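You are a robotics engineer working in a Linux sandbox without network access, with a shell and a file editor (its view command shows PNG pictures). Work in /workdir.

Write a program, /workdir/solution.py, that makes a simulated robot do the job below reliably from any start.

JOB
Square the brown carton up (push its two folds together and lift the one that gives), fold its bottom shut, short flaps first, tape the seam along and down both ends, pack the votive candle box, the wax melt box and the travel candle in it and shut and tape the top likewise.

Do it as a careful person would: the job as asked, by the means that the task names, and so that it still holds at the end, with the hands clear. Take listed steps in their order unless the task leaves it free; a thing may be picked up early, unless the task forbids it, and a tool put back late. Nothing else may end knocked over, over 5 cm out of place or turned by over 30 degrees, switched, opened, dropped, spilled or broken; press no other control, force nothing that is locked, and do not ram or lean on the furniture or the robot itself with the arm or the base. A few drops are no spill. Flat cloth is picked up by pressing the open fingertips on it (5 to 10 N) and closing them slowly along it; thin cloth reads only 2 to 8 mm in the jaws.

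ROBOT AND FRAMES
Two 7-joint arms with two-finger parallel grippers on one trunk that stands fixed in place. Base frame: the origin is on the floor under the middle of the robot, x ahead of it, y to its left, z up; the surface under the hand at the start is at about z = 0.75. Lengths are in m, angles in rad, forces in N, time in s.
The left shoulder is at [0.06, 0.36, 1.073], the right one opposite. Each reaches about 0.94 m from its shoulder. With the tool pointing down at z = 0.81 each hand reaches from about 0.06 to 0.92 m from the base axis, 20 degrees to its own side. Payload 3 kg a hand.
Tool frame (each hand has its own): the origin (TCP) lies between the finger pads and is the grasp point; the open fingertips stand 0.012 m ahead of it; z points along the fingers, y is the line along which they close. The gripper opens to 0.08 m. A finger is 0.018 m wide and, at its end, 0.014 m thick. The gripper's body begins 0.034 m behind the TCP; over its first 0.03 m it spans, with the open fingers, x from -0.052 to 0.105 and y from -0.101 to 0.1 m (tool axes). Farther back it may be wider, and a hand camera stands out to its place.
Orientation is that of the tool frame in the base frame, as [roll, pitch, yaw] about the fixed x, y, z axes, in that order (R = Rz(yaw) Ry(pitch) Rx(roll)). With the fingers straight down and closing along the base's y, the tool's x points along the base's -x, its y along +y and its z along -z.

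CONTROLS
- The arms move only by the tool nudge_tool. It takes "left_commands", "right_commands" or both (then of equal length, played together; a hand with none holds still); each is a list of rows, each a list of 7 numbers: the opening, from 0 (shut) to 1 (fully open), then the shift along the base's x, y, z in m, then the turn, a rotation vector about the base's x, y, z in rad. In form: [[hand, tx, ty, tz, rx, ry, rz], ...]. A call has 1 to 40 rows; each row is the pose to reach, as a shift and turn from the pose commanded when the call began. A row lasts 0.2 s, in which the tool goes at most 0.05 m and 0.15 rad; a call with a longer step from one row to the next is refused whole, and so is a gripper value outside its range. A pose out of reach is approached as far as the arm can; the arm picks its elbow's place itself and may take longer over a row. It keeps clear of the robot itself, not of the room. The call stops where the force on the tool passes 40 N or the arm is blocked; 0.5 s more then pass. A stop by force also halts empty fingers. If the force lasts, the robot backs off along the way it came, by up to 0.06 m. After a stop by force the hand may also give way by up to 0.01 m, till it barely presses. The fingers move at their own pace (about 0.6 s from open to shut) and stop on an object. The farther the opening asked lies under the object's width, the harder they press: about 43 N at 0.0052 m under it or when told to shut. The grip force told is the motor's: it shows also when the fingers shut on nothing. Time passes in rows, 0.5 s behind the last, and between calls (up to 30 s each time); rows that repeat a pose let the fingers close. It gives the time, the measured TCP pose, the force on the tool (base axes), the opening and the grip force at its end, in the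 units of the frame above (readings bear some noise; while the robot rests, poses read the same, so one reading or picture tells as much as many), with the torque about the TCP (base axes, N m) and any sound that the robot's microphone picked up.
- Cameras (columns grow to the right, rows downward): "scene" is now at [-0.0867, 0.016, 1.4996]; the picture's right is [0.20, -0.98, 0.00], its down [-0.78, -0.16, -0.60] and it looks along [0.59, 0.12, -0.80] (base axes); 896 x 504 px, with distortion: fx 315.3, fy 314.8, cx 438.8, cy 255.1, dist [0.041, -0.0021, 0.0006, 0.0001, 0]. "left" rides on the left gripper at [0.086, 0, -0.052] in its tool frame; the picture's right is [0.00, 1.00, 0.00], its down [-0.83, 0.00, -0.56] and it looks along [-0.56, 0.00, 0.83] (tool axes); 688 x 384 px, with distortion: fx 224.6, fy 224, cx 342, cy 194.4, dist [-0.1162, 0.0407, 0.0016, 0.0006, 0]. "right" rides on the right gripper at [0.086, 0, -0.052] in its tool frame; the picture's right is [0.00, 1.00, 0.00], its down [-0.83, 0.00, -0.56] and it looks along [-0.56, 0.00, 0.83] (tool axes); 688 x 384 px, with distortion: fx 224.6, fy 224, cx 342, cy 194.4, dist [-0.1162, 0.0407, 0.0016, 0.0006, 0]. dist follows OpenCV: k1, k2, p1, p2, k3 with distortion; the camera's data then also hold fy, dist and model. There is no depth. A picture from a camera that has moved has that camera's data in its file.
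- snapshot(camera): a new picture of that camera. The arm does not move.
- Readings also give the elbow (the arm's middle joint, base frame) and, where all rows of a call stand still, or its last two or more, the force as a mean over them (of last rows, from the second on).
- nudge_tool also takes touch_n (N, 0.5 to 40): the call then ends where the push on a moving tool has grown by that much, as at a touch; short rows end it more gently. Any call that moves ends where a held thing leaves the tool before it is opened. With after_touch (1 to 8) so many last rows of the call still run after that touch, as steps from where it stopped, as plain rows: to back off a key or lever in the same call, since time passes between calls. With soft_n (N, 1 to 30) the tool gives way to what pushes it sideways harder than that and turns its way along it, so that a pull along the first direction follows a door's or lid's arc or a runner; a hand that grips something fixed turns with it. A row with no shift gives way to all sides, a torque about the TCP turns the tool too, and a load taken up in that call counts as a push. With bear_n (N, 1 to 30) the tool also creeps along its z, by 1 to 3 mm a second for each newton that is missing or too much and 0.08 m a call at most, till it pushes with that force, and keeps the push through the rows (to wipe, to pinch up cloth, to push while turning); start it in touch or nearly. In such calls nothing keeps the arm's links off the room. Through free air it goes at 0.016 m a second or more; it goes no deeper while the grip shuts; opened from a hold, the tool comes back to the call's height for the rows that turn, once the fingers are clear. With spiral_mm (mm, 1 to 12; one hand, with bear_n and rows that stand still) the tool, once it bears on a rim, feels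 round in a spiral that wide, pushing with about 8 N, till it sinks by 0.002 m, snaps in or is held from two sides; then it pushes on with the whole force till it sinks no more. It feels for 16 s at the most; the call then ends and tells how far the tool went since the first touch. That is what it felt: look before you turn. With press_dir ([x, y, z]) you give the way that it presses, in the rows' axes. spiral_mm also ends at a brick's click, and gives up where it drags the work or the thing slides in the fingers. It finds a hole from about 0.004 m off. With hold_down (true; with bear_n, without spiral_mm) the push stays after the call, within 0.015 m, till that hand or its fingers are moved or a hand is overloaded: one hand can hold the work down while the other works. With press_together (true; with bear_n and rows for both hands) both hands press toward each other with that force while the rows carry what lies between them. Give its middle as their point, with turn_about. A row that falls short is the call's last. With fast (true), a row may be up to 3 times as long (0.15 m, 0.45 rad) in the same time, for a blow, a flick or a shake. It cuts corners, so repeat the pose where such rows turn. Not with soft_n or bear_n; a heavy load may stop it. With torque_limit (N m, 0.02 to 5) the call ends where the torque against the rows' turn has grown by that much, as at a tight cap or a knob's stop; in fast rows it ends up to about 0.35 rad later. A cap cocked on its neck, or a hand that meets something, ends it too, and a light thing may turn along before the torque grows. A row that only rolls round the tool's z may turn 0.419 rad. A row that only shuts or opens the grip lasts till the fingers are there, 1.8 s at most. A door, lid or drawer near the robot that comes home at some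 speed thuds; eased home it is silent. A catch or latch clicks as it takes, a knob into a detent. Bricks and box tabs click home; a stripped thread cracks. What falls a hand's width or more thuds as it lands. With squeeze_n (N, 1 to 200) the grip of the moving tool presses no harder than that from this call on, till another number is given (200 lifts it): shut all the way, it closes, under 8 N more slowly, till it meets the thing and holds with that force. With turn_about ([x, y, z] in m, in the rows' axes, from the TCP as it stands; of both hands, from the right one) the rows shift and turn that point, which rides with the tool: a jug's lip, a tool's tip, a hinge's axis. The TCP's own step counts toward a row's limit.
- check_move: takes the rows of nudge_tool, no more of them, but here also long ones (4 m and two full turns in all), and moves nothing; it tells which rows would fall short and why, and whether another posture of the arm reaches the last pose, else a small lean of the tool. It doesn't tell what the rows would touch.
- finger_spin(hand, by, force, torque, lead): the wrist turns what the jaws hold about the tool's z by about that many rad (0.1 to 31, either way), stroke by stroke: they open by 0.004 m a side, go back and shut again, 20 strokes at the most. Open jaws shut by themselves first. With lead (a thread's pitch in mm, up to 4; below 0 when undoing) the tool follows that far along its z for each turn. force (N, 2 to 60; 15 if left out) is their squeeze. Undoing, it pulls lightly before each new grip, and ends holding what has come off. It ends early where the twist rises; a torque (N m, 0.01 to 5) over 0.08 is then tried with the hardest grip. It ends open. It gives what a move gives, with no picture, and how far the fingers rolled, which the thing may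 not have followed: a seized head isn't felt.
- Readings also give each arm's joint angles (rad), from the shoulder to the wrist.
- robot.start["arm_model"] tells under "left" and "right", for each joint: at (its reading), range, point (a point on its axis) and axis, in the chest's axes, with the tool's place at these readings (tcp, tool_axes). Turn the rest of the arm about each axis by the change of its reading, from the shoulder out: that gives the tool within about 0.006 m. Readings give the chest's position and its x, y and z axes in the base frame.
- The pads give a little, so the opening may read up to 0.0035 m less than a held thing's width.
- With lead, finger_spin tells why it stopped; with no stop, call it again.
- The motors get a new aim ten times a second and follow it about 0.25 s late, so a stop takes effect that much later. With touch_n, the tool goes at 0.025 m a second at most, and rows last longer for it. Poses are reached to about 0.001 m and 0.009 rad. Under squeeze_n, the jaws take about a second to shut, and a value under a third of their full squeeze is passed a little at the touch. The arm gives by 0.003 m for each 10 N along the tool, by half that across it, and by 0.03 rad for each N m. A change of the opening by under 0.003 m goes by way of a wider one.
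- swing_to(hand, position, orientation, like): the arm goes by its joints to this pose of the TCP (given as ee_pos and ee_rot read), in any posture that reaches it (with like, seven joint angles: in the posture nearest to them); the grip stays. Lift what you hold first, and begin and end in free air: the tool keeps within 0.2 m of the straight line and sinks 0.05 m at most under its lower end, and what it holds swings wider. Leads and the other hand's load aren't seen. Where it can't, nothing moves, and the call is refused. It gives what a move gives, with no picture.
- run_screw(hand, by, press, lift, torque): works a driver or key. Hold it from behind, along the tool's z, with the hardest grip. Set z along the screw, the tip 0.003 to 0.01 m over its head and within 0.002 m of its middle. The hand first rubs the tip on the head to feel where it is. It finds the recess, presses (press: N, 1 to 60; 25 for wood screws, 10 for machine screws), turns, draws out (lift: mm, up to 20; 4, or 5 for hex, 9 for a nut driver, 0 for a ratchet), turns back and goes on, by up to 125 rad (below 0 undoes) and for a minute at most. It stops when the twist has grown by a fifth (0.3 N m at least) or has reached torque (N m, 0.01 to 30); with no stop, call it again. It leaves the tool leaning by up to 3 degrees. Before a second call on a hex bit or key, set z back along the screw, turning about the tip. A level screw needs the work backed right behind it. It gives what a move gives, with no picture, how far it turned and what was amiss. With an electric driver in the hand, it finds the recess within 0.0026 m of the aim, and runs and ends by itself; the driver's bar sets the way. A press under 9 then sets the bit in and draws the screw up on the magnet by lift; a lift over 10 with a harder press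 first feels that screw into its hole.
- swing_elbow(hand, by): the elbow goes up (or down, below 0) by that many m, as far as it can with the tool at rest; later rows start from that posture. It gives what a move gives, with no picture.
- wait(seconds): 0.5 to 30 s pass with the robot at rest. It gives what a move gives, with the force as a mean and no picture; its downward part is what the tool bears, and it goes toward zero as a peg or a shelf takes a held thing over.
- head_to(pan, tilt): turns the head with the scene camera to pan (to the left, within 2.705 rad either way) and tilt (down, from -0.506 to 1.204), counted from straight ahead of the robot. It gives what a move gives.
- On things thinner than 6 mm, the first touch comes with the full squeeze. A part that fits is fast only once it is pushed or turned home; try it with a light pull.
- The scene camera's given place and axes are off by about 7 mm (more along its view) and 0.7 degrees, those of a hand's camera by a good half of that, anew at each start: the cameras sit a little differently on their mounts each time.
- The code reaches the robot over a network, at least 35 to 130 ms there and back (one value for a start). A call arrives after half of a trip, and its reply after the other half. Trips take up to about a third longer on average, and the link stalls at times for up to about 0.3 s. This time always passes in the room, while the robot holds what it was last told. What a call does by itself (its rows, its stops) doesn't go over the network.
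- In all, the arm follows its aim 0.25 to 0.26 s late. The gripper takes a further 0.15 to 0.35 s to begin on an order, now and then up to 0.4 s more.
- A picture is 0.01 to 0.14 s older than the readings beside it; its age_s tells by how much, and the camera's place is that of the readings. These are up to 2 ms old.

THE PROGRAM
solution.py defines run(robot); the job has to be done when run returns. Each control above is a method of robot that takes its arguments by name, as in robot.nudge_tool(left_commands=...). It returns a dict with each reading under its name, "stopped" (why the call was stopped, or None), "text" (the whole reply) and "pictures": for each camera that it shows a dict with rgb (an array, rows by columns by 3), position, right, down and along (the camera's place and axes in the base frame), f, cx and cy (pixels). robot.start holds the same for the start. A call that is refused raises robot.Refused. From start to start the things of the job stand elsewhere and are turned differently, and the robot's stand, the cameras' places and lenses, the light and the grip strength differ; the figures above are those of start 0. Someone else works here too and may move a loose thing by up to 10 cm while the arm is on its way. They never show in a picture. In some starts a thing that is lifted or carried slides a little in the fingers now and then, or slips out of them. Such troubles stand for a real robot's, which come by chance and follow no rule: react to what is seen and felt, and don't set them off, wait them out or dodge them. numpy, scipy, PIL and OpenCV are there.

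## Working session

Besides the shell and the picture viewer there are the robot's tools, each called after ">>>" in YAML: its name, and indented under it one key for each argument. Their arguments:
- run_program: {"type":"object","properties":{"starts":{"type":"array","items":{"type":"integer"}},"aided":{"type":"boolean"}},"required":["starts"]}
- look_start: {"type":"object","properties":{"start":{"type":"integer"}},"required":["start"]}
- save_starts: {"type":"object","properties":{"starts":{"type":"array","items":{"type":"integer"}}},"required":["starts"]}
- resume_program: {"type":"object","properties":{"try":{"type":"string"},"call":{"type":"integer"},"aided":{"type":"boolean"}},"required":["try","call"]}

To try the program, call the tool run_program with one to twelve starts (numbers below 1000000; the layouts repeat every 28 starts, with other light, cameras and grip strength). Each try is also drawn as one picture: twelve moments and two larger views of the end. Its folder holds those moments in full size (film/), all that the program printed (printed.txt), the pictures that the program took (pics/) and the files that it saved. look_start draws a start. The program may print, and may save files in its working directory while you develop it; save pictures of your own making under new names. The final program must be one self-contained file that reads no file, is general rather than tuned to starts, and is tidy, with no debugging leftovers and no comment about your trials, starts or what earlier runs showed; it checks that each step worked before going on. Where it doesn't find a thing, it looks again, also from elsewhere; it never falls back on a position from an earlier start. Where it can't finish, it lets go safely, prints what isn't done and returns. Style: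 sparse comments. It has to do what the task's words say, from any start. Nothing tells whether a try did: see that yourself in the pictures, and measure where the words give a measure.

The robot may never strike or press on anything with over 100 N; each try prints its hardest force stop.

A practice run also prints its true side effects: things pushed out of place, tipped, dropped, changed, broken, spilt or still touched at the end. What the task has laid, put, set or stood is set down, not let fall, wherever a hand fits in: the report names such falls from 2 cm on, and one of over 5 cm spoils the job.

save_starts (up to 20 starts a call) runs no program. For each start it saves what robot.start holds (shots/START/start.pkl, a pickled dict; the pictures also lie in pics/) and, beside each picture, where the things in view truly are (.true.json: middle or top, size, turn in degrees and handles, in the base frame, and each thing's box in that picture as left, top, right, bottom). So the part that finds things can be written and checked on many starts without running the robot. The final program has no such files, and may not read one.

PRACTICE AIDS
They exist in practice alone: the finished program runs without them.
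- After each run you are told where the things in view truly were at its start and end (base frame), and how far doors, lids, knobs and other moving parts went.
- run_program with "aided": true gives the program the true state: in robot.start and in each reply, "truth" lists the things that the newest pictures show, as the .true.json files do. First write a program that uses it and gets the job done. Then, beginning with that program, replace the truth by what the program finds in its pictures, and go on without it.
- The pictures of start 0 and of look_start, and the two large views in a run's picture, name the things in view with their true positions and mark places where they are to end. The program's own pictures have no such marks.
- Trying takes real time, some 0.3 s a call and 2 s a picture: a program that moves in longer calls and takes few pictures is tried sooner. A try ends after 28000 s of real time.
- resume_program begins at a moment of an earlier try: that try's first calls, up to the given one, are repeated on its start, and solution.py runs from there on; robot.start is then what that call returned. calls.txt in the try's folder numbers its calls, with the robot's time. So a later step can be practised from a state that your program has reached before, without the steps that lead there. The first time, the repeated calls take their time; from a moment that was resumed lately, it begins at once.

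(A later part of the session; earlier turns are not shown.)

```bash
cd /workdir && cat src/c_rig.py src/f_moves.py
```

```text
class Rig:
    """Both arms: keeps the commanded poses, picks postures and keeps clear of the room."""

    def __init__(self, robot):
        self.robot, self.now = robot, dict(robot.start)
        chest = np.array(self.now['chest position'], float)
        self.arm = {s: Arm(s, self.now['arm_model'][s], chest) for s in SIDES}
        self.aimed = {s: self.pose(s) for s in SIDES}
        self.grip = {s: min(1.0, self.width(s) / 0.08) for s in SIDES}
        self.load = {s: [] for s in SIDES}
        self.room, self.heard = {}, ''

    def pose(self, side):
        return np.array(self.now[side + '_ee_pos']), Rotation.from_euler('xyz', self.now[side + '_ee_rot']).as_matrix()

    def force(self, side):
        return np.array(self.now[side + '_contact_force'])

    def width(self, side):
        return self.now[side + '_grip_width']

    def joints(self, side):
        return np.array(self.now[side + '_joint angles'])

    def shifted(self, side, by):
        return self.aimed[side][0] + by, self.aimed[side][1]

    def read(self, reply):
        self.now.update(reply)
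        self.heard += ' '.join(line for line in reply['text'].split('\n') if line.startswith('heard'))

    def wait(self, seconds=0.5):
        self.read(self.robot.wait(seconds=seconds))

    def move(self, paths, step=0.045, angle=0.14, **options):
        """Plays waypoints (position, rotation[, opening]) of one or both hands together; tells if it was stopped."""
        last, grip, rows = dict(self.aimed), dict(self.grip), {s: [] for s in paths}
        for k in range(max(map(len, paths.values()))):
            goal = {s: path[min(k, len(path) - 1)] for s, path in paths.items()}
            n = max(steps(last[s], goal[s], step, angle) for s in paths)
            for s in paths:
                grip[s] = goal[s][2] if len(goal[s]) > 2 else grip[s]
                rows[s] += [(*between(last[s], goal[s], (i + 1) / n), grip[s]) for i in range(n)]
                last[s] = goal[s][:2]
        audit(self, rows)  # DEV
        for first in range(0, len(next(iter(rows.values()))), 40):
            part = {s: rows[s][first:first + 40] for s in paths}
            commands = {s + '_commands': [[float(g), *map(float, p - self.aimed[s][0]), *map(float, rotvec(R @ self.aimed[s][1].T))]
                                          for p, R, g in part[s]] for s in paths}
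            self.read(self.robot.nudge_tool(**commands, **options))
            stopped = bool(self.now['stopped']) or 'out of reach' in self.now['text']
            for s in paths:
                self.aimed[s], self.grip[s] = part[s][-1][:2], part[s][-1][2]
                stopped |= steps(self.pose(s), self.aimed[s], 0.025, 0.15) > 1
            trace(self, paths, stopped, options)  # DEV
            if stopped:
                self.aimed.update({s: self.pose(s) for s in paths})
                return True
        return False

    def go(self, paths, **options):
        if self.move(paths, **options):
            raise Failed('a move was stopped')

    def set_grip(self, side, opening):
        self.move({side: [(*self.aimed[side], opening)]})

    def bear(self, ways, force, most, give=GIVE, rest=0.0):
        """Moves hands on, each its way, till they press with a force; tells how far each went."""
        gone = dict.fromkeys(ways, 0.0)
        for _ in range(14):
            missing = {s: force + (self.force(s) - rest) @ way for s, way in ways.items()}
            if max(missing.values()) < 0.2 * force:
                return gone
            if max(gone.values()) >= most:
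                break
            by = {s: np.clip(missing[s] * give * (1.5 if missing[s] > 0.8 * force else 1), 0, 0.004) for s in ways}
            self.go({s: [self.shifted(s, ways[s] * by[s])] for s in ways})
            gone = {s: gone[s] + by[s] for s in ways}
        raise Failed('a hand met nothing to press on')

    def body(self, side, q, opening=None):
        return self.arm[side].body(q, [finger_balls(self.grip[side] if opening is None else opening), *self.load[side]])

    def gaps(self, side, track, ignore=(), opening=None):
        """The least clearance of the links and of the hand, for each track."""
        at, radius = self.body(side, track, opening)
        gap, links, hand = np.full(at.shape[:-1], 1.0), len(LINKS), len(LINKS) + len(HAND)
        gap[..., :hand] = at[..., :hand, 2] - TABLE
        for name, blocks in self.room.items():
            for block in blocks * (name not in ignore):
                gap = np.minimum(gap, block.distance(at))
        gap = (gap - radius).min(1)
        return gap[:, :links].min(1), gap[:, links:].min(1)

    def rate(self, side, q, poses, ignore=(), opening=None, slack=(0, 0)):
        """Rates start postures for a path: 1 is ample, under 0 impossible."""
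        track, short = self.arm[side].follow(q, dense(poses))
        limit, agility = self.arm[side].ease(track)
        links, hand = self.gaps(side, track, ignore, opening)
        marks = np.array([(limit - 0.06) / 0.25, (agility - 0.05) / 0.15, (links + slack[0]) / 0.04,
                          0.3 + (hand + slack[1]) / 0.015, 2 - short / 0.001])
        self.marks = marks  # DEV
        return np.minimum(marks, 1).min(0) + 0.03 * np.minimum(marks[:3], 3).sum(0), track

    def best(self, side, poses, ignore=(), opening=None):
        q = self.arm[side].postures(poses[0], self.joints(side))
        if not len(q):
            return np.array([-9.0]), None
        marks, track = self.rate(side, q, poses, ignore, opening)
        order = np.argsort(-marks + 0.02 * np.abs(q - self.joints(side)).sum(1))
        self.marks = self.marks[:, order]  # DEV
        return marks[order], track[order]

    def choose(self, ways, ignore=('carton',), enough=0.8):
        """The first of the ways that is ample, else the best, with its mark."""
        best, loads = (-9.0, ways[0]), self.load
        blocks = [block for name, blocks in self.room.items() if name not in ignore for block in blocks]
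        for way in ways:
            hopes = 0.4 + clearance(hand_balls(way.poses, finger_balls(way.opening), *way.load), blocks) / 0.015
            if hopes > max(best[0], -0.5):
                self.load = {**loads, way.side: list(way.load)}
                mark = self.best(way.side, way.poses, ignore, way.opening)[0][0]
                best = (mark, way) if mark > best[0] + 0.05 else best
            if best[0] > enough:
                break
        self.load = loads
        return best

    def enter(self, ways, ignore=('carton',)):
        """Chooses among the ways and brings the hand to its beginning."""
        way = self.choose(ways, ignore)[1]
        self.reach(way.side, way.poses, way.opening, ignore)
        return way

    def apart(self, side, track, other_track):
        (a, ra), (b, rb) = self.body(side, track), self.body(OTHER[side], other_track)
        return (np.linalg.norm(a[..., :, None, :] - b[..., None, :, :], axis=-1) - ra[:, None] - rb).min()

    def reach(self, side, poses, opening=None, ignore=('carton',)):
        """Brings a hand to the first of the poses, in a posture from which it can follow the rest."""
        opening = self.grip[side] if opening is None else opening
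        marks, tracks = self.best(side, poses, ignore, opening)
        note_mark(self, side, marks)  # DEV
        if marks[0] < 0:
            raise Failed(f'the {side} hand cannot reach its place')
        here, goal, now = self.aimed[side], poses[0][:2], self.joints(side)[None]
        other = self.joints(OTHER[side])[None]
        slack = np.maximum(0, 0.012 - np.minimum(np.ravel(self.gaps(side, now[None])), np.ravel(self.gaps(side, tracks[:1, :1]))))
        least = min(0.02, self.apart(side, now, other) - 0.003, self.apart(side, tracks[0, :1], other) - 0.003)
        for route in self.routes(here, goal):
            mark, track = self.rate(side, now, [here] + route, slack=slack)
            if mark[0] > 0 and self.marks_clear(side, track, slack) and self.apart(side, track[0], other) > least:
                if self.rate(side, track[:, -1], poses, ignore, opening)[0][0] > min(0.85, marks[0] - 0.15):
                    return self.go({side: [(*w, opening) for w in route]})
        for mark, track in zip(marks[:8], tracks):
            for up, down in ((0, 0), (0.1, 0), (0, 0.1), (0.1, 0.1), (0.2, 0.1), (0.2, 0.2)):
                rise, rising = self.rate(side, now, [here, raised(here, up)], slack=slack)
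                fall, falling = self.rate(side, track[:1], [goal, raised(goal, down)], slack=slack)
                swing = np.linspace(rising[0, -1], falling[0, -1], 24)
                gap = min(*np.ravel(self.gaps(side, swing[None])), self.apart(side, swing, other))
                if min(mark - marks[0] + 0.25, mark) < 0 or (up and rise[0] < 0) or fall[0] < 0 or gap < 0.015:
                    continue
                if up or opening != self.grip[side]:
                    self.go({side: [(*raised(here, up), opening)]})
                    here, now = self.aimed[side], self.joints(side)[None]
                if self.swing(side, raised(goal, down), swing[-1]):
                    return self.go({side: [goal]})
        raise Failed(f'there is no clear way for the {side} arm')

    def marks_clear(self, side, track, slack):
        return (np.ravel(self.gaps(side, track)) + slack).min() > 0.008

    @staticmethod
    def routes(here, goal):
        yield [goal]
        top = max(here[0][2], goal[0][2])
        for z in (top, top + 0.08, top + 0.16):
            yield [raised(here, z - here[0][2]), raised(goal, z - goal[0][2]), goal]

    def swing(self, side, pose, like):
        try:
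            self.read(self.robot.swing_to(hand=side, position=pose[0].tolist(), like=like.tolist(),
                                          orientation=Rotation.from_matrix(pose[1]).as_euler('xyz').tolist()))
        except self.robot.Refused as e:
            print('  swing refused', str(e)[:150])  # DEV
            return False
        self.aimed[side] = self.pose(side)
        note_swing(self, side, like)  # DEV
        if self.now['stopped']:
            raise Failed('a swing was stopped')
        return True


def look_ways(f, side):
    return [Way(side, [(f.at(x, OUT[side] * out, height), leaning(OUT[side] * f.y, lean * DEG))], 1.0)
            for x, out, height, lean in ((-0.03, 0.15, 0.33, 10), (0.02, 0.13, 0.35, 10), (-0.08, 0.2, 0.33, 15), (0.02, 0.09, 0.37, 10))]


def aside_ways(f, side):
    return [Way(side, [(f.at(x, OUT[side] * out, height), leaning(OUT[side] * f.y, 10 * DEG))], 1.0)
            for out, height in ((0.36, 0.36), (0.28, 0.38), (0.22, 0.44)) for x in (0, 0.08, -0.08)]


def drag_ways(route, side, point):
    """A fingertip presses on a point of the flat carton and takes it along a route of frames."""
    def path(azimuths, lean, camera):
        turns = [leaning(turn(EZ, OUT[side] * azimuth * DEG) @ EX, lean * DEG, camera) for azimuth in np.linspace(*azimuths, len(route))]
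        poses = [placed(f.at(*point, 2 * CARD), R, (-0.009 * camera * (lean > 0), 0, TIP)) for f, R in zip(route, turns)]
        return [raised(poses[0], 0.09)] + poses + [raised(poses[-1], 0.09)]
    hands = [((180, 180), 0, 1), ((100, 100), 0, 1), ((140, 140), 12, 1), ((135, 135), 25, -1), ((135, 135), 40, -1), ((180, 180), 30, -1)]
    return [Way(side, path(*hand), 0.0) for hand in hands]


class Squaring:
    """Poses at the two folds of the flat carton: the left hand backs one, the right hand lifts the other."""

    def __init__(self, f):
        self.f, self.gives, self.long, self.pushed = f, -FOLD - 0.002, 0.204, dict.fromkeys(SIDES, 0.0)

    def left(self, y, z):
        return self.f.at(0, y, z), leaning(self.f.y, 5 * DEG)

    def right(self, y, z):
        return placed(self.f.at(0, y, z), turn(self.f.x, 5 * DEG) @ self.f.R @ DOWN, (0, -0.04, TIP))

    def beside(self, side, gap):
        return self.left(FOLD + 0.012 + gap, 0.0145) if side == 'left' else self.right(-FOLD - 0.002 - gap, 0.0095)

    def opening(self, side, angle):
        a, push = angle * DEG, np.interp(angle, [15, 25, 45], [1, 0.7, 0.3]) * self.pushed[side]
        stays = self.gives + self.long + 0.14 * np.cos(min(a, np.pi / 4)) - 0.04 * min(angle, 45) / 45
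        if side == 'left':
            off = max(0.009 + 0.004 * np.sin(a), 0.043 - 0.054 / np.tan(a) + 0.004 / np.sin(a))
            return self.left(stays + off - push, 0.0145 + 0.002 * min(1, angle / 20))
        under = np.interp(angle, [2, 60, 78], [0.004, 0.006, 0.011])
        return self.right(stays - self.long - 0.14 * np.cos(a) - 0.004 * np.sin(a) + push, 0.008 + 0.14 * np.sin(a) - under)

    def ways(self, side):
        angles = (2, 25, 45, 65, 85) + (110, 135) * (side == 'right')
        path = [raised(self.beside(side, 0.008), 0.1), self.beside(side, 0.008)] + [self.opening(side, a) for a in angles]
        return [Way(side, path + [raised(path[-1], 0.1)], 0.7 if side == 'left' else 1.0)]

    def tube(self):
        return self.f.moved(0, self.gives + self.long / 2 + 0.14 * np.cos(np.pi / 4) - 0.04)


class Tipping:
    """Both hands clasp the carton and carry it through a quarter turn about the line between them."""

    KINDS = {  # half width, outline in x and z and the clasped point (from the walls' middle), the hands' first pitch, the turn
        'tube': (0.1035, both(0.1185), both(0.074), (0, 0.025), -32, 90),
        'inverted': (0.074, both(0.1035), (-0.1185, 0.05), (0.02, 0.01), 55, -90),
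        'side': (0.074, (-0.05, 0.1185), both(0.1035), (0.022, 0.045), 62, -90)}

    def __init__(self, stance, start, end):
        self.start, self.end = start, end
        self.half, xs, zs, self.grab, self.pitch, self.by = self.KINDS[stance]
        self.corners = box(xs, (0,), zs)

    def pose(self, side, style, share, gap=0.0, lift=0.0):
        f = self.start.toward(self.end, np.clip(2 * share - 0.5, 0, 1))
        angle, out = self.by * share * DEG, OUT[side] * f.y
        height = -(self.corners @ turn(EY, angle).T)[:, 2].min()
        point = f.at(*(turn(EY, angle) @ vec(self.grab[0], 0, self.grab[1]))) + EZ * (height + lift) + out * (self.half + gap)
        return placed(point, turn(f.y, style[0] * DEG + angle) @ leaning(out, style[1] * DEG, -1), (0.009, 0, TIP))

    def carry(self, side, style, gap=0.0):
        return [self.pose(side, style, share, gap, 0.012) for share in np.linspace(0, 1, 11)]

    def ways(self, side):
        def path(style):
            return ([self.pose(side, style, 0, 0.03, 0.09), self.pose(side, style, 0, 0.012)] + self.carry(side, style)
                    + [self.pose(side, style, 1, 0.012), self.pose(side, style, 1, 0.03, 0.09)])

        def camera_clear(pitch, lean):
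            crossing = self.grab + vec(np.sin(pitch * DEG), np.cos(pitch * DEG)) * 0.064 / np.cos(lean * DEG)
            return (crossing > self.corners.max(0)[::2] - 0.006).any()

        styles = [(self.pitch + more, lean) for lean in (52, 44, 60) for more in (0, -12, 12, -24)]
        return [Way(side, path(style), 0.6, style) for style in styles if camera_clear(*style)]


def pinch_ways(start, end, rim):
    """A hand pinches one of the upright long flaps and carries the empty carton by it."""
    def path(edge, flip):
        def pose(f, z):
            return placed(f.at(0, edge * HALF_WIDE, rim + FLAP + z), f.R @ turn(EZ, flip) @ DOWN)
        carry = [pose(start.toward(end, share), -0.011) for share in np.linspace(0, 1, 7)]
        return [pose(start, 0.03), pose(start, -0.025)] + carry + [pose(end, -0.025), pose(end, 0.03)]
    return [Way(side, path(edge, flip), 0.5, (start, end)) for side in SIDES[::-1] for edge in (-1, 1) for flip in (0, np.pi)]


def swivel_ways(start, end):
    """The quarter turn, either way round, that lays the seam of the stood-up carton along the work site."""
    ways = [pinch_ways(start.moved(yaw=by), end, RIM['inverted']) for by in both(np.pi / 2)]
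    return [way for pair in zip(*ways) for way in pair]


class Flap:
    """One of the upper flaps; angles are in degrees, 0 upright and 90 shut."""

    def __init__(self, f, rim, out, across):
        """out points from the carton's middle to the hinge; across is the place along it, as x and y."""
        long = abs(out @ f.y) > 0.5
        self.out, self.hinge = out, f.at(*across, rim - CARD * (not long)) + out * (HALF_WIDE if long else HALF_LONG)

    def along(self, angle):
        return EZ * np.cos(angle * DEG) - self.out * np.sin(angle * DEG)

    def edge(self, angle, force):
        """Where a fingertip is sent to press down on the free edge with a force."""
        return self.hinge + self.along(angle) * (FLAP + 0.001) + EZ * (CARD / 2 * abs(np.sin(angle * DEG)) - force * GIVE)

    def face(self, angle, R, gap=0.0, side=1, r=0.048):
        """The fingertips on the outer (1) or inner (-1) face; they roll from corner to corner, so that nothing slips."""
        normal = side * self.along(angle - 90)
        corner = -0.009 * np.sign(R[:, 0] @ normal)
        r -= corner * side * np.sign(R[:, 0] @ self.out)
        return placed(self.hinge + self.along(angle) * r + normal * (CARD / 2 + gap), R, (corner, 0, TIP))


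class Folding:
    """Poses for shutting the upper flaps. Pressing on their edges keeps the force on the light carton downward."""

    def __init__(self, f, rim):
        self.f, self.rim = f, rim

    def short(self, side, end, angle, force=None):
        force = np.interp(angle, [15, 40, 90], [9, 6, 4]) if force is None else force
        flap, beyond = Flap(self.f, self.rim, end * self.f.x, (0, OUT[side] * 0.028)), 0.018 * np.tan(max(0, angle - 90) * DEG)
        return placed(flap.edge(angle, force) + flap.out * 0.004 + EZ * beyond, leaning(OUT[side] * self.f.y, 0))

    def short_ways(self):
        def path(side):
            return [pose for end in (1, -1) for pose in (raised(self.short(side, end, 0), 0.035), self.short(side, end, 0),
                                                         self.short(side, end, 100), raised(self.short(side, end, 60), 0.05))]
        return [Way(side, path(side), 0.0) for side in SIDES]

    def hold(self, lean, lift=0.0):
        at = self.f.at(0, 0.04 - 0.06 * np.tan(lean * DEG), self.rim - 0.005 + lift)
        return placed(at, leaning(self.f.y, lean * DEG), (0.009 * (lean > 0), 0, TIP))

    def hold_ways(self):
        return [Way('left', [self.hold(lean, 0.1), self.hold(lean)], 1.0, lean) for lean in (0, 10, 18)]

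    def right(self, angle, force=None):
        force = np.interp(angle, [15, 45, 90], [11, 7, 16]) if force is None else force
        edge = Flap(self.f, self.rim, -self.f.y, (0.045, 0)).edge(angle, force)
        return placed(edge, leaning(-self.f.y, np.interp(angle, [0, 45], [22, 32]) * DEG))

    def right_face(self, angle, gap=0.0):
        return Flap(self.f, self.rim, -self.f.y, (0.045, 0)).face(angle, leaning(-self.f.y, 35 * DEG), gap, r=0.05)

    def right_ways(self):
        return [Way('right', [raised(self.right(0), 0.035), self.right(0), self.right(45), self.right_face(90)], 0.5)]

    def left(self, style, angle, force=None):
        force = np.interp(angle, [15, 45, 90], [12, 7, 9]) if force is None else force
        edge = Flap(self.f, self.rim, self.f.y, (style[2], 0)).edge(angle, force)
        return placed(edge, leaning(turn(EZ, style[0] * DEG) @ self.f.x, style[1] * DEG), (0.009, 0, TIP))

    def left_ways(self):
        def path(style):
            poses = [self.left(style, angle) for angle in (0, 45, 90)]
            return [raised(poses[0], 0.035)] + poses + [raised(poses[-1], 0.04)]
        return [Way('left', path(style), 0.0, style) for style in ((135, 30, -0.06), (120, 30, -0.06), (135, 20, -0.055), (112, 25, -0.06))]

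    def pin(self, lift=0.0):
        return placed(self.f.at(0.03, 0.06, self.rim + CARD / 2 + lift), leaning(self.f.y, 45 * DEG), (0.009, 0, TIP))

    def pin_ways(self):
        return [Way('left', [self.pin(0.04), self.pin()], 0.9)]

    def wing(self, side, angle, face, gap=0.0):
        out = OUT[side] * self.f.y
        return Flap(self.f, self.rim, out, (0, 0)).face(angle, leaning(out, (35 if face > 0 else 20) * DEG), gap, face)

    def spread_ways(self, side):
        return [Way(side, [raised(self.wing(side, 0, -1, 0.01), 0.05)] + [self.wing(side, a, -1) for a in (0, -45, -95)], 0.0)]

    def raise_ways(self, side):
        outside = self.wing(side, -55, 1, 0.02)
        return [Way(side, [raised(outside, 0.08), outside, self.wing(side, -25, 1), self.wing(side, 0, 1)], 0.0)]


def gripping(name, f, lean=0.0, flip=0.0):
    """The tool pose on one of the goods. A shallow grip lets it hang low in the carton, where the hand's body does not fit."""
    tall = GOODS[name][1][2]
    depth = min(0.017 + 0.009 * abs(np.sin(lean * DEG)), tall - 0.008)
    return placed(f.at(0, 0, tall - depth), f.R @ turn(EZ, flip) @ turn(EY, lean * DEG) @ DOWN)


def grips(name, f, leans=(0,)):
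    """Hands, openings and ways of gripping that may do for one of the goods, the likelier first."""
    long, wide, _ = GOODS[name][1]
    flips = sorted(np.arange(8) * np.pi / 4 if long == wide else (0, np.pi), key=lambda flip: abs(wrap(f.yaw + flip)))
    return [(side, opening, (lean, flip)) for lean in leans for opening in (1.0, (wide + 0.011) / 0.08)
            for side in SIDES[::1 if f.o[1] > 0 else -1] for flip in flips]


def moving_ways(name, start, end, height):
    def path(style):
        take, put = gripping(name, start, *style), gripping(name, end, *style)
        return [raised(take, 0.1), take, raised(take, height), raised(put, height), put, raised(put, 0.1)]
    return [Way(side, path(style), opening, style) for side, opening, style in grips(name, start, (0, -15, 20, 32, 44))]


# Where the goods go along the carton, and what lies under them.
PACKED = {'votive candle box': (0.04, 0.009), 'wax melt box': (0.04, 0.049), 'travel candle': (-0.042, 0.009)}
DEEPEST = 0.053


def packing_ways(name, start, carton):
    """The hand's body goes across the carton, between the short flaps, with its camera toward the middle."""
    x, floor = PACKED[name]
    low = gripping(name, Frame(*carton.at(x)[:2], carton.yaw + np.pi * (x < 0)))
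    put = raised(low, max(floor, TABLE + DEEPEST + TIP - low[0][2]))

    def path(style):
        take = gripping(name, start, *style)
        return [raised(take, 0.1), take, raised(take, 0.2), raised(low, 0.2), put, raised(low, 0.2)]
    return [Way(side, path(style), opening, style) for side, opening, style in grips(name, start)]


def gun_grip(f):
    return f.at(0, 0, GUN_MIDDLE), f.R @ DOWN


def gun_ways(f):
    return [Way('right', [raised(gun_grip(f), 0.13), gun_grip(f), raised(gun_grip(f), 0.26)], 0.7)]


class Taping:
    """Poses of the hand for the gun's roller: up the far end, along the seam and down the near end."""

    TAIL, TOP, CUT = 0.052, 85, 64
    END = HALF_LONG + CARD / 2 + ROLLER

    def __init__(self, f, rim, held=(np.zeros(3), np.eye(3))):
        self.f, self.top, self.held = f, rim + CARD / 2, held
        self.low = self.top - self.TAIL

    def pose(self, x, z, pitch):
        G = self.f.R @ turn(EY, pitch * DEG) @ turn(EX, np.pi / 2)
        return self.f.at(x, 0, z) + G @ (vec(-0.1745, 0.031, 0) + self.held[0]), G @ self.held[1] @ DOWN

    def cutting(self, x, pitch):
        """The gun tilted at the near end, so that its blade comes to the wall in the roller's stead."""
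        blade = 0.024 * np.sin(pitch * DEG) - 0.0075 * np.cos(pitch * DEG)
        return self.pose(x - max(0, blade - ROLLER), self.low, pitch)

    def ways(self):
        def path(far, near):
            end, top = self.END, self.top + ROLLER
            return [self.pose(end + 0.008, top + 0.04, far), self.pose(end + 0.006, self.low, far), self.pose(end, top, far),
                    self.pose(0.02, top, self.TOP), self.pose(-end, top, near + 4), self.pose(-end, self.low, near),
                    self.cutting(-end, self.CUT), self.pose(-end - 0.02, top + 0.04, self.CUT)]
        return [Way('right', path(*style), 0.28, style, [GUN_BALLS]) for style in ((98, 38), (91, 38), (91, 43))]


def closing_moves(f):
    """The ways for each move that shuts the carton at a frame, the tightest first."""
    low, high = (Folding(f, rim) for rim in sorted(RIM.values()))
    moves = [Taping(f, folding.rim).ways() for folding in (low, high)]
    moves += [[way._replace(poses=way.poses[:5]) for way in Tipping('inverted', f, f).ways(side)] for side in SIDES]
    for folding in (low, high):
        moves += [folding.left_ways(), folding.pin_ways(), folding.short_ways(), folding.hold_ways(), folding.right_ways()]
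    return moves + [ways(side) for ways in (low.spread_ways, low.raise_ways) for side in SIDES]


def turning_moves(site, f):
    """The ways for each move that takes the carton from the work site, turns it over at a frame and brings it back."""
    moves = [tipping.ways(side) for tipping in (Tipping('side', f, f), Tipping('inverted', site, f)) for side in SIDES]
    return moves + [swivel_ways(f, site)] + [pinch_ways(f, site, RIM['upright'])] * (f is not site)
```

```bash
cd /workdir && cat src/g_site.py src/h_eyes.py src/z_dev.py
```

```text
HOME = Frame(0, 0, 0)
STANDING = np.array([(0.105 * np.cos(a), 0.105 * np.sin(a), TABLE + z, 0.028) for a in np.arange(20) * np.pi / 10 for z in (0.03, 0.1)]
                    + lattice(both(0.04), both(0.04), [TABLE + 0.03], 0.04))
LYING = np.array(lattice(np.linspace(-0.1085, 0.1085, 12), np.linspace(-0.16, 0.16, 17), [TABLE + 0.005], 0.01))


def swept(ways):
    return np.vstack([hand_balls(way.poses, finger_balls(way.opening), *way.load) for way in ways])


def thinned(balls):
    balls = balls[balls[:, 2] - balls[:, 3] < TABLE + 0.28]
    balls = balls[np.argsort(balls[:, 2] - balls[:, 3])]
    return balls[np.unique(np.round(balls / [0.02, 0.02, 0.03, 0.01]), axis=0, return_index=True)[1]]


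def carried(balls, frames):
    """Balls given about HOME, moved to each of the frames."""
    return np.vstack([np.column_stack([f.o + HOME.local(balls[:, :3]) @ f.R.T, balls[:, 3]]) for f in frames])


def gaps_at(balls, frames, blocks):
    """The clearance of balls given about HOME, if it is under 0.01, at each of the frames."""
    origins, turns, gaps = np.array([f.o for f in frames]), np.array([f.R.T for f in frames]), np.full(len(frames), 0.01)
    for block in blocks:
        low = balls[balls[:, 2] - balls[:, 3] - TABLE < block.middle[2] + block.half[2] + 0.01]
        near = block.distance(origins + EZ * block.middle[2]) < np.hypot(*low[:, :2].T).max(initial=0) + 0.07
        at = origins[near, None] + HOME.local(low[:, :3]) @ turns[near]
        gaps[near] = np.minimum(gaps[near], (block.distance(at) - low[:, 3]).min(1, initial=1))
    return gaps


def route_through(*frames):
    route = [frames[0]]
    for a, b in zip(frames, frames[1:]):
        n = int(max(np.linalg.norm(b.o - a.o) / 0.015, abs(wrap(b.yaw - a.yaw)) / 0.08)) + 1
        route += [a.toward(b, (k + 1) / n) for k in range(n)]
    return route


def strokes_of(route):
    count = int(abs(wrap(route[-1].yaw - route[0].yaw)) / (50 * DEG)) + 1
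    cuts = np.linspace(0, len(route) - 1, count + 1).round().astype(int)
    return [route[a:b + 1] for a, b in zip(cuts, cuts[1:])]


def hands_apart(*poses):
    a, b = (hand_balls([pose]) for pose in poses)
    return (np.linalg.norm(a[:, None, :3] - b[:, :3], axis=-1) - a[:, 3:] - b[:, 3]).min()


class Planner:
    """Finds places for the carton where both arms can work on it, and tells which goods are in the way there."""

    def __init__(self, rig, table):
        self.rig, self.table = rig, table
        self.ignore = ('carton', *GOODS)

    def fixed(self):
        return [block for name, blocks in self.rig.room.items() if name not in self.ignore for block in blocks]

    def inside(self, point):
        return self.table.local(point)[..., 0]

    def hindering(self, balls):
        return [name for name in GOODS if clearance(balls, self.rig.room.get(name, [])) < 0.003]

    def crowding(self, cloud, frames, moved=()):
        """The cost, at each frame, of what the balls of a cloud would meet."""
        costs = 40 * np.maximum(0, 0.003 - gaps_at(cloud, frames, self.fixed()))
        return costs + sum(0.25 * (gaps_at(cloud, frames, self.rig.room.get(name, [])) < 0.003) for name in GOODS if name not in moved)

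    def cheapest(self, frames, costs, moves_at, ignore=None):
        """Tries frames in the order of their cost; gives the best one and the ways that were chosen for its moves."""
        spots, best = np.array([[*f.o[:2] / 0.035, f.yaw / (9 * DEG)] for f in frames]), (np.inf, None, None)
        for tried in range(40):
            k = np.argmin(costs)
            if costs[k] > min(best[0] - 0.1, 9):
                break
            worst, chosen, moves = 0.8, [], moves_at(frames[k])
            for ways in moves or []:
                mark, way = self.rig.choose(ways, ignore or self.ignore)
                worst, chosen = min(worst, mark), chosen + [way]
                if worst < 0.05 or costs[k] + 2.5 * (0.8 - worst) > best[0]:
                    break
            else:
                if moves:
                    best = costs[k] + 2.5 * (0.8 - worst), frames[k], chosen
            note_site(frames[k], costs[k], worst, chosen, self.rig)  # DEV
            costs += (np.clip(0.8 - worst, 0.1, 1) if moves else 0.5) * np.exp(-((spots - spots[k]) ** 2).sum(1))
            costs[k] = np.inf
        if best[1] is None:
            raise Failed('there is no room on the table')
        return best[1:]

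    def work_site(self):
        places = grid(HOME, (0.36, 0.68), (-0.44, 0.3), 0.015)
        places = places[(self.inside(places) > 0.08) & (self.inside(places) < 0.33)]
        places = places[np.hypot(places[:, 0], np.abs(places[:, 1]) + 0.3) < 0.92]
        frames = [Frame(x, y, yaw * DEG) for x, y, _ in places for yaw in np.interp(y, [-0.35, -0.1], [20, 3]) + np.array([-6, 0, 6])]
        costs = np.array([0.25 * (((f.o[0] - 0.5) / 0.1) ** 2 + (np.clip(f.o[1] - 0.04, -0.2, 1) / 0.15) ** 2)
                          + 10 * max(0, 0.125 - self.inside(f.o)) for f in frames]) + np.tile([0.05, 0, 0.05], len(places))
        moves = closing_moves(HOME) + [Tipping('side', HOME, HOME).ways(side) for side in SIDES]
        cloud = thinned(np.vstack([swept([ways[1 if ways[0].load else 0] for ways in moves]), STANDING]))
        site, chosen = self.cheapest(frames, costs + self.crowding(cloud, frames), closing_moves)
        return site, np.vstack([swept(chosen), carried(STANDING, [site])])

    def turning_site(self, site, moved):
        frames = [site] + [Frame(x, y, site.yaw + yaw * DEG) for x, y, _ in grid(site, both(0.1), both(0.08), 0.02) for yaw in (-10, 0, 10)]
        frames = [f for f in frames if f is site or self.inside(f.o) > 0.085]
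        costs = np.array([0.7 * (f is not site) + 3 * np.linalg.norm(f.o - vec(0.5, site.o[1], TABLE)) + abs(f.yaw - site.yaw) * 0.3 for f in frames])
        cloud = thinned(np.vstack([swept([Tipping('side', HOME, HOME).ways(side)[0] for side in SIDES]), STANDING]))
        f, chosen = self.cheapest(frames, costs + self.crowding(cloud, frames, moved), lambda f: turning_moves(site, f))
        return f, np.vstack([swept(chosen), carried(STANDING, [f, f.toward(site, 0.5)])])

    def drag_route(self, start, end):
        """The shortest route with one bend along which the flat carton meets nothing that has to stay."""
        rim, fixed = LYING[(np.abs(LYING[:, :2]) > [0.1, 0.155]).any(1)], self.fixed()
        least = min(0.004, clearance(carried(rim, [start]), fixed) - 0.002)
        middle = start.toward(end, 0.5)
        bends = [Frame(*p[:2], start.toward(end, share).yaw) for p in grid(middle, both(0.12), both(0.12), 0.02) for share in (0.5, 0.15, 0.85)]
        bends = [bend for bend, gap in zip(bends, gaps_at(rim, bends, fixed)) if gap > least and self.inside(bend.o) > 0.08]
        for bend in sorted(bends, key=lambda b: np.linalg.norm(b.o - middle.o) + 0.03 * abs(wrap(b.yaw - middle.yaw)))[:80]:
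            route = route_through(start, bend, end)
            if gaps_at(rim, route, fixed).min() > least:
                return route

    def drag_hands(self, stroke, ignore):
        """Ways for both hands to press on opposite ends of the flat carton, with their mark."""
        points = [sign * vec(x, y) for x, y in ((0, 0.14), (0.08, 0.135), (-0.08, 0.135), (0.1, 0.09), (-0.1, 0.09)) for sign in (1, -1)]
        across = stroke[len(stroke) // 2].R[1, :2]
        best = -9.0, []
        for point in sorted(points, key=lambda p: -across @ unit(p))[:4]:
            (a, left), (b, right) = (self.rig.choose(drag_ways(stroke, side, point * OUT[side]), ignore, 0.6) for side in SIDES)
            mark = min(a, b, min(hands_apart(p, q) for p, q in zip(left.poses, right.poses)) / 0.03)
            best = (mark, [left, right]) if mark > best[0] or not best[1] else best
            if mark > 0.6:
                break
        return best

    def squaring_site(self, flat, site, moved):
        def moves_at(f):
            squaring = Squaring(f)
            moves = [squaring.ways(side) for side in SIDES] + [Tipping('tube', squaring.tube(), site).ways(side) for side in SIDES]
            if f is flat:
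                return moves
            route = self.drag_route(flat, f)
            return route and moves + [[way] for stroke in strokes_of(route) for way in self.drag_hands(stroke, self.ignore)[1]]

        places = grid(site, both(0.12), both(0.15), 0.015)
        frames = [flat] + [Frame(x, y, yaw * DEG) for x, y, _ in places for yaw in range(-32, 25, 8)]
        frames = [f for f in frames if self.inside(f.o) > 0.08 and self.inside(f.at(0, FOLD)) > -0.04 and abs(wrap(f.yaw)) < 0.7]
        costs = np.array([0.3 * (f is not flat) + np.linalg.norm(f.o - flat.o) + 0.1 * abs(wrap(f.yaw - flat.yaw)) + 0.6 * wrap(f.yaw) ** 2
                          + 2 * np.linalg.norm(f.at(0, 0.03) - site.o) + 6 * max(0, 0.13 - self.inside(f.o)) for f in frames])
        squaring = Squaring(HOME)
        clasps = [way._replace(poses=way.poses[:6]) for side in SIDES for way in Tipping('tube', squaring.tube(), squaring.tube()).ways(side)[:1]]
        cloud = thinned(np.vstack([swept(squaring.ways('left') + squaring.ways('right') + clasps), LYING]))
        f, chosen = self.cheapest(frames, costs + self.crowding(cloud, frames, moved), moves_at)
        if f is flat:
            return f, swept(chosen)
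        return f, np.vstack([swept(chosen), carried(LYING, self.drag_route(flat, f)[1:])])

    def parking(self, name, start, site, needed, height):
        """A free place for one of the goods, out of the balls that the work needs, from where it can be packed."""
        others = [block for key, blocks in self.rig.room.items() if key != name for block in blocks]
        needed = thinned(needed[needed[:, 2] - needed[:, 3] < TABLE + 0.055])
        places = grid(self.table, (0.05, 0.6), (-1.1, -0.06), 0.02)
        places = places[(np.hypot(places[:, 0] - 0.06, np.abs(places[:, 1]) - 0.36) < 0.76) & (np.linalg.norm(places - start.o, axis=1) < 0.6)]
        turns = {round(wrap(yaw - start.yaw, np.pi), 2) for yaw in (start.yaw, self.table.yaw, self.table.yaw + np.pi / 2)}
        frames = [Frame(*p[:2], start.yaw + by) for p in places for by in (turns if 'box' in name else [0])]
        own = np.array(lattice(np.linspace(-1, 1, 3) * (GOODS[name][1][0] - 0.045) / 2, [0], [TABLE + 0.02], 0.038))
        frames = [f for f, gap in zip(frames, gaps_at(own, frames, others)) if gap > 0.004 and clearance(needed, blocks_of(name, f)) > 0.012]
        if not frames:
            raise Failed(f'there is no free place for the {name}')
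        hand = thinned(hand_balls([gripping(name, HOME)], finger_balls(1.0)))
        costs = np.array([np.linalg.norm(f.o - start.o) + np.linalg.norm(f.o - site.o) + 0.05 * abs(f.yaw - start.yaw) for f in frames])
        costs += np.minimum(0.5, 30 * (0.01 - gaps_at(hand, frames, others))) * ('box' in name)
        return self.cheapest(frames, costs, lambda f: [moving_ways(name, start, f, height), packing_ways(name, f, site)], (name, 'carton'))[0]

STANCE_SIZES = {'flat': (0.1185, FOLD, 0.013), 'tube': (0.1185, 0.104, 0.148), 'inverted': (0.106, 0.076, 0.238),
                'side': (0.1185, 0.076, 0.207), 'upright': (0.106, 0.076, 0.17)}


class Eyes:
    """Keeps track of where the things are, and tells the rig what stands in the room."""

    def __init__(self, rig):
        self.rig, self.cameras = rig, {name: Camera(name) for name in ('scene', *SIDES)}
        self.models = {'tape gun': GUN, **{name: goods_model(name) for name in GOODS}}
        self.at, self.views, self.leaflets = {}, [], []
        self.table = self.places = self.carton = None

    def view(self, name, picture=None):
        rig, balls = self.rig, []
        for side in SIDES:
            at, radius = rig.body(side, rig.joints(side), rig.width(side) / 0.08)
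            balls += list(zip(at, radius))[(len(LINKS) + len(HAND)) * (side == name):]
        if picture is None:
            reply = rig.robot.snapshot(camera=name)
            note_snap(rig, reply)  # DEV
            picture = reply['pictures'][name]
        return View(self.cameras[name], picture, balls)

    def look(self, *names):
        self.views = [self.view(name) for name in names or self.cameras]
        return self.views

    def look_at(self, f):
        for side in sorted(SIDES, key=lambda side: -OUT[side] * f.local(self.rig.aimed[side][0])[1])[::-1]:
            self.rig.enter(look_ways(f, side), ())
        return self.look()

    def note(self, name, frame):
        self.at[name], self.rig.room[name] = frame, blocks_of(name, frame)
        note_thing(self.rig, name, frame)  # DEV

    def forget(self, name):
        self.rig.room.pop(name, None)
        return self.at.pop(name)

    def note_carton(self, stance, frame, wide=0.0):
        x, y, z = STANCE_SIZES[stance]
        self.carton, self.rig.room['carton'] = frame, [Block(frame, both(x), both(max(y, wide)), (0, z))]

    def seek(self, name, views, places):
        """Looks for the gun or one of the goods among some places."""
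        model = self.models[name]
        yaws = np.arange(0, 360, 12) if name == 'tape gun' else np.arange(0, 180, 20 if 'box' in name else 180)
        frame, mark = find(views, model, places, yaws * DEG)
        if mark > 0.4:
            fit = Fit(views, [model], [frame])
            note_fit(name, fit, mark)  # DEV
            if fit.found > 0.3 and fit.count > 12:
                return fit.frame

    def find_again(self, name, views, around=None):
        """Finds a thing where it was, or near by."""
        last = around or self.at[name]
        fit = Fit(views, [self.models[name]], [last])
        note_fit(name, fit)  # DEV
        if fit.found > 0.55 and fit.agree > 0.75 and fit.count > 20:
            return fit.frame
        return self.seek(name, views, grid(last, both(0.14), both(0.14), 0.012))

    def locate(self, name, views=None):
        """Finds a thing anew, from other places if need be, and tells how far it is from where it was thought to be."""
        last = self.at.get(name)
        frame = last and self.find_again(name, views or self.views)
        for spot in self.lookouts(last):
            if frame:
                break
            frame = self.seek(name, self.look_over(spot), self.places)
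        if not frame:
            raise Failed(f'the {name} is nowhere to be seen')
        self.note(name, frame)
        return np.linalg.norm(frame.o - last.o) + 0.03 * abs(wrap(frame.yaw - last.yaw, np.pi)) if last else 1.0

    def lookouts(self, last):
        spots = [self.table.moved(x, y) for x, y in ((0.2, -0.2), (0.38, -0.25), (0.2, -0.5), (0.2, -0.8), (0.38, -0.75))]
        return [last] + sorted(spots, key=lambda spot: np.linalg.norm(spot.o - last.o)) if last else spots

    def look_over(self, spot):
        """Pictures of a spot from the hand that reaches it better, and from the head."""
        def ways(side):
            toward = unit((self.rig.arm[side].points[1] - spot.o) * [1, 1, 0])
            return [Way(side, [(spot.o + toward * back + EZ * height, leaning(turn(EZ, by * DEG) @ toward, 0))], self.rig.grip[side])
                    for back, height in ((0.05, 0.3), (0.15, 0.33), (-0.04, 0.33)) for by in (0, 50, -50)]
        sides = [side for side in SIDES[::1 if spot.o[1] > 0 else -1] if not self.rig.load[side]]
        try:
            return self.look(self.rig.enter([way for side in sides for way in ways(side)], ()).side, 'scene')
        except Failed:
            return self.look()

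    def note_leaflets(self, views):
        self.leaflets = find_leaflets(views, self.table)
        self.rig.room['leaflets'] = [block for frame in self.leaflets for block in blocks_of('leaflet', frame)]

    def survey(self):
        """Finds the table and all that is on it, and sets the cameras right against each other."""
        first = [self.view(name, picture) for name, picture in self.rig.robot.start['pictures'].items()]
        self.table = find_table(first)
        self.rig.room['walls'] = blocks_of('walls', self.table)
        self.note_leaflets(first)
        self.places = grid(self.table, (0.02, 0.66), (-1.3, -0.03), 0.015)
        flat, mark = find_flat(first, self.places)
        middle = flat if mark > 0.4 else self.table.moved(0.22, -0.5)
        views = self.look_at(Frame(min(middle.o[0], 0.6), np.clip(middle.o[1], -0.3, 0.15), 0))
        flat, mark = find_flat(views, self.places)
        for spot in self.lookouts(None):
            if mark < 0.4:
                views = views + self.look_over(spot)
                flat, mark = find_flat(views, self.places)
        if mark < 0.4:
            raise Failed('the flat carton is nowhere to be seen')
        found = {name: self.seek(name, views, self.places) or self.seek(name, first, self.places) for name in self.models}
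        found = {name: frame for name, frame in found.items() if frame}
        fit = Fit(first + views, [FLAT, *map(self.models.get, found)], [flat, *found.values()], list(self.cameras.values()), (16, 10, 6, 4))
        note_fit('all', fit)  # DEV
        for name, state in zip(found, fit.states[1:]):
            self.note(name, Frame(*state))
        self.note_carton('flat', fit.frame.moved(yaw=np.pi * (slot_side(views, fit.frame) < 0)))
        note_box(self.rig, 'flat', self.carton, [])  # DEV
        self.note_leaflets(first + views)
        for name in self.models:
            if name not in found:
                self.locate(name)
        known = [corners_of(block) for name, blocks in self.rig.room.items() if name != 'walls' for block in blocks]
        self.rig.room['clutter'] = find_clutter(first + views, self.table, known)
        note_room(self)  # DEV

    def see_flat(self):
        """Finds the flat carton anew and tells how far it is from where it was thought to be."""
        last, views = self.carton, self.look_at(self.carton.facing(0, 0.01))
        fit = Fit(views, [FLAT], [last])
        if fit.found < 0.6 or fit.agree < 0.7:
            fit = Fit(views, [FLAT], [find_flat(views, grid(last, both(0.15), both(0.15), 0.012))[0].facing(last.yaw)])
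        note_fit('flat', fit)  # DEV
        if fit.found < 0.4:
            raise Failed('the flat carton is not to be seen')
        self.note_carton('flat', fit.frame)
        note_box(self.rig, 'flat', self.carton, [])  # DEV

    def see_carton(self, stance, guess, long=0.0, short=0.0):
        """Finds the squared carton; gives its shear and the angles of its upper flaps, or None if it stands otherwise."""
        wide = HALF_WIDE - FLAP * np.sin(long * DEG)
        self.note_carton(stance, guess, wide)
        views, model = self.look_at(guess), carton_model(stance, long, short)
        fit = Fit(views, [model], [guess])
        note_fit(stance, fit)  # DEV
        if fit.found < 0.45 or fit.agree < 0.7:
            places = grid(guess, both(0.13), both(0.13), 0.012)
            starts = [find(views, model, places, [guess.yaw + by * DEG])[0] for by in (0, -20, 20, -45, 45)]
            fit = max([fit] + [Fit(views, [model], [start]) for start in starts], key=lambda fit: fit.count)
            note_fit(stance, fit)  # DEV
        if fit.found < 0.35 or fit.agree < 0.6:
            return None
        self.note_carton(stance, fit.frame, wide)
        note_box(self.rig, stance, self.carton, fit.values)  # DEV
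        return fit.values[:5] / DEG


np.set_printoptions(precision=4, suppress=True, linewidth=170, legacy='1.25')
import json, pickle
def trace(rig, paths, stopped, options):
    extra = [l[:150] for l in rig.now['text'].split('\n') if l.split(':')[0].split('_')[0] not in ('t', 'left', 'right', 'chest position', 'chest axes', 'head pan, tilt', 'stops so far') and 'so far' not in l and 'joints allow' not in l and not l.startswith('stopped') and 'rip' not in l.replace('grip', '')]
    if extra: print('  TEXT', round(rig.now['t']), extra)
    if stopped and not ('touch_n' in options and 'changed' in str(rig.now['stopped'])):
        print('  STOP', round(rig.now['t'], 1), str(rig.now['stopped'])[:110], [(s, rig.pose(s)[0] - rig.aimed[s][0]) for s in paths])
def note_mark(rig, side, marks):
    if marks[0] < 0.5: print(f'  LOW {rig.now["t"]:.0f} {side} {marks[0]:.2f}', rig.marks[:, 0].round(2) if marks[0] > -9 else '')
def note_swing(rig, side, like):
    d = np.abs(rig.joints(side) - like).max()
    if d > 0.2 or rig.now['stopped']: print('  SWING', side, d.round(2), rig.now['stopped'] or '')
    trace(rig, {}, False, {})
def T(rig): return {t['name']: t for t in rig.now.get('truth', [])}
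def state(rig, tag=''):
    o = []
    for n, t in T(rig).items():
        if 'flap' in n: w = n.split(); o.append(f"{w[3][0].upper()}{w[2][0] if w[2] != 'back' else 'k'}{t['now']:.0f}")
        elif 'wall' in n and ('left' in n or 'right' in n): o.append(f"sq{t['now']:.0f}")
    F = lambda v: ','.join(f'{x:.0f}' for x in v + 0.0).replace('-0', '0')
    o = [x for x in o if not (x[0] in 'TB' and abs(float(x[2:])) < 3)]
    if sum(x[0] == 'B' and abs(float(x[2:]) - 90) < 2 for x in o) >= 3: o = [x for x in o if not (x[0] == 'B' and abs(float(x[2:]) - 90) < 2)] + ['B=']
    print(round(rig.now['t']), tag, 'L', F(rig.force('left')), 'R', F(rig.force('right')), ' '.join(sorted(set(o))))
def audit(rig, rows):
    tr = {}
    for s in SIDES:
        if s not in rows: tr[s] = rig.joints(s)[None]; continue
        t, short = rig.arm[s].follow(rig.joints(s)[None], [r[:2] for r in rows[s]]); tr[s] = t[0]
        lim, ag = rig.arm[s].ease(t)
        bad = [f'{n} {min(g[0][0], g[1][0]):.3f}' for n in rig.room for g in [rig.gaps(s, t, [k for k in rig.room if k != n])] if n != 'carton' and min(g[0][0], g[1][0]) < -0.001]
        if lim[0] < 0.05 or ag[0] < 0.05 or bad: print(f'  AUDIT {rig.now["t"]:.0f} {s} limit {lim[0]:.2f} agility {ag[0]:.2f}', bad)
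    gap = rig.apart('left', tr['left'], tr['right'])
    if gap < 0.0: print(f'  AUDIT {rig.now["t"]:.0f} apart {gap:.3f}')
VERBOSE = False
def note_site(f, cost, worst, chosen, rig):
    if VERBOSE: print(f'    {f} cost {cost:.2f} worst {worst:.2f} n {len(chosen)}', chosen[-1].side if chosen else '')
def explain(rig, ways, ignore):
    o = []
    for w in ways:
        b = hand_balls(w.poses, finger_balls(w.opening), *w.load)
        g = min((clearance(b, bl), n) for n, bl in rig.room.items() if n not in ignore)
        if g[0] < -0.003: o.append(f'{g[1][:4]}{g[0] * 1000:.0f}'); continue
        keep = rig.load[w.side]; rig.load[w.side] = list(w.load); m, tr = rig.best(w.side, w.poses, ignore, w.opening); rig.load[w.side] = keep
        if m[0] <= -9: o.append('--'); continue
        k = rig.marks[:, 0].argmin(); c = 'LAKHS'[k]
        if k == 0: L = rig.arm[w.side].limits; c = 'q' + str(1 + np.minimum(tr[0] - L[:, 0], L[:, 1] - tr[0]).min(0).argmin())
        o.append(f'{max(m[0], -0.9):.1f}{c}')
    return ' '.join(o)
SEEN = {}
def note_snap(rig, reply):
    if SEEN.get('t') != rig.now['t']: SEEN.clear(); SEEN['t'] = rig.now['t']
    SEEN.update({t['name']: t for t in reply.get('truth', [])})
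def _err(a, b, period): return f'{1000 * (a.o - b.o)[0]:.0f},{1000 * (a.o - b.o)[1]:.0f},{wrap(a.yaw - b.yaw, period) / DEG:.1f}'
FITS = []
def note_fit(name, fit, mark=None): FITS.append(f'{name[:4]} n{fit.count} a{fit.agree:.2f} f{fit.found:.2f}' + (f' m{mark:.2f}' if mark else ''))
def _fits():
    s = '; '.join(FITS[-3:]); FITS.clear(); return s
def note_thing(rig, name, f):
    t = SEEN.get('red tape gun' if name == 'tape gun' else name) if SEEN.get('t') == rig.now['t'] else None; e = ''
    if t: e = _err(f, Frame(*t['handles'][0][:2], t['yaw'] * DEG).moved(0.066) if name == 'tape gun' else Frame(*t['centre'][:2], t['yaw'] * DEG), np.pi if name != 'travel candle' else 1e-6)
    if FITS or e: print(f'{rig.now["t"]:.0f} SEE {name[:4]} {f} err {e} [{_fits()}]')
def note_box(rig, stance, f, values):
    W = [SEEN.get('brown carton' + k) for k in ('', ' back wall', ' left wall', ' right wall')]; e = ''
    if stance == 'flat':
        if W[1] and W[2]:
            C, B = np.array(W[1]['pivot'])[:2], np.array(W[2]['pivot'])[:2]; d = unit(C - B)
            e = _err(f, Frame(*(C - d * 0.17 + B + d * 0.03) / 2, np.arctan2(d[1], d[0]) + np.pi / 2), 2 * np.pi)
    else:
        P = [(np.array(a['centre']), np.array(b['centre'])) for a, b in (W[:2], W[2:]) if a and b]
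        if P:
            d = max((b - a for a, b in P), key=lambda d: np.hypot(*d[:2]) * (1 + 9 * (np.linalg.norm(d) > 0.17)))
            e = _err(f, Frame(*((P[0][0] + P[0][1]) / 2)[:2], np.arctan2(d[1], d[0])), np.pi / 2)
    rig.now['truth'] = [t for t in SEEN.values() if isinstance(t, dict)]
    print(f'{rig.now["t"]:.0f} SEE {stance} {f} err {e} v', *np.round(np.array(values)[:5] / DEG).astype(int), f'[{_fits()}]', flaps(rig))
def note_room(eyes):
    print('table', eyes.table, 'leaflets', eyes.leaflets, 'clutter', [(*corners_of(b)[:, :2].min(0).round(2), *corners_of(b)[:, :2].max(0).round(2)) for b in eyes.rig.room['clutter']])
    print('mounts', *[(c.mount * 1000).round().astype(int) for c in eyes.cameras.values()])
def note_end(job):
    import traceback; print(*[f'{f.name}:{f.lineno}' for f in traceback.extract_tb(__import__('sys').exc_info()[2])][1:], _fits())
    job.eyes.look()
def flaps(rig):
    o = []
    for n, t in T(rig).items():
        if 'flap' in n: w = n.split(); o.append(f"{w[3][0].upper()}{w[2][0] if w[2] != 'back' else 'k'}{t['now']:.0f}")
        elif 'wall' in n and ('left' in n or 'right' in n): o.append(f"sq{t['now']:.0f}")
    o = [x for x in o if not (x[0] in 'TB' and abs(float(x[2:])) < 3)]
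    if sum(x[0] == 'B' and abs(float(x[2:]) - 90) < 2 for x in o) >= 3: o = [x for x in o if not (x[0] == 'B' and abs(float(x[2:]) - 90) < 2)] + ['B=']
    return ' '.join(sorted(set(o)))
def state(rig, tag=''):
    F = lambda v: ','.join(f'{x:.0f}' for x in v + 0.0).replace('-0', '0')
    print(round(rig.now['t']), tag, 'L', F(rig.force('left')), 'R', F(rig.force('right')), flaps(rig))
```

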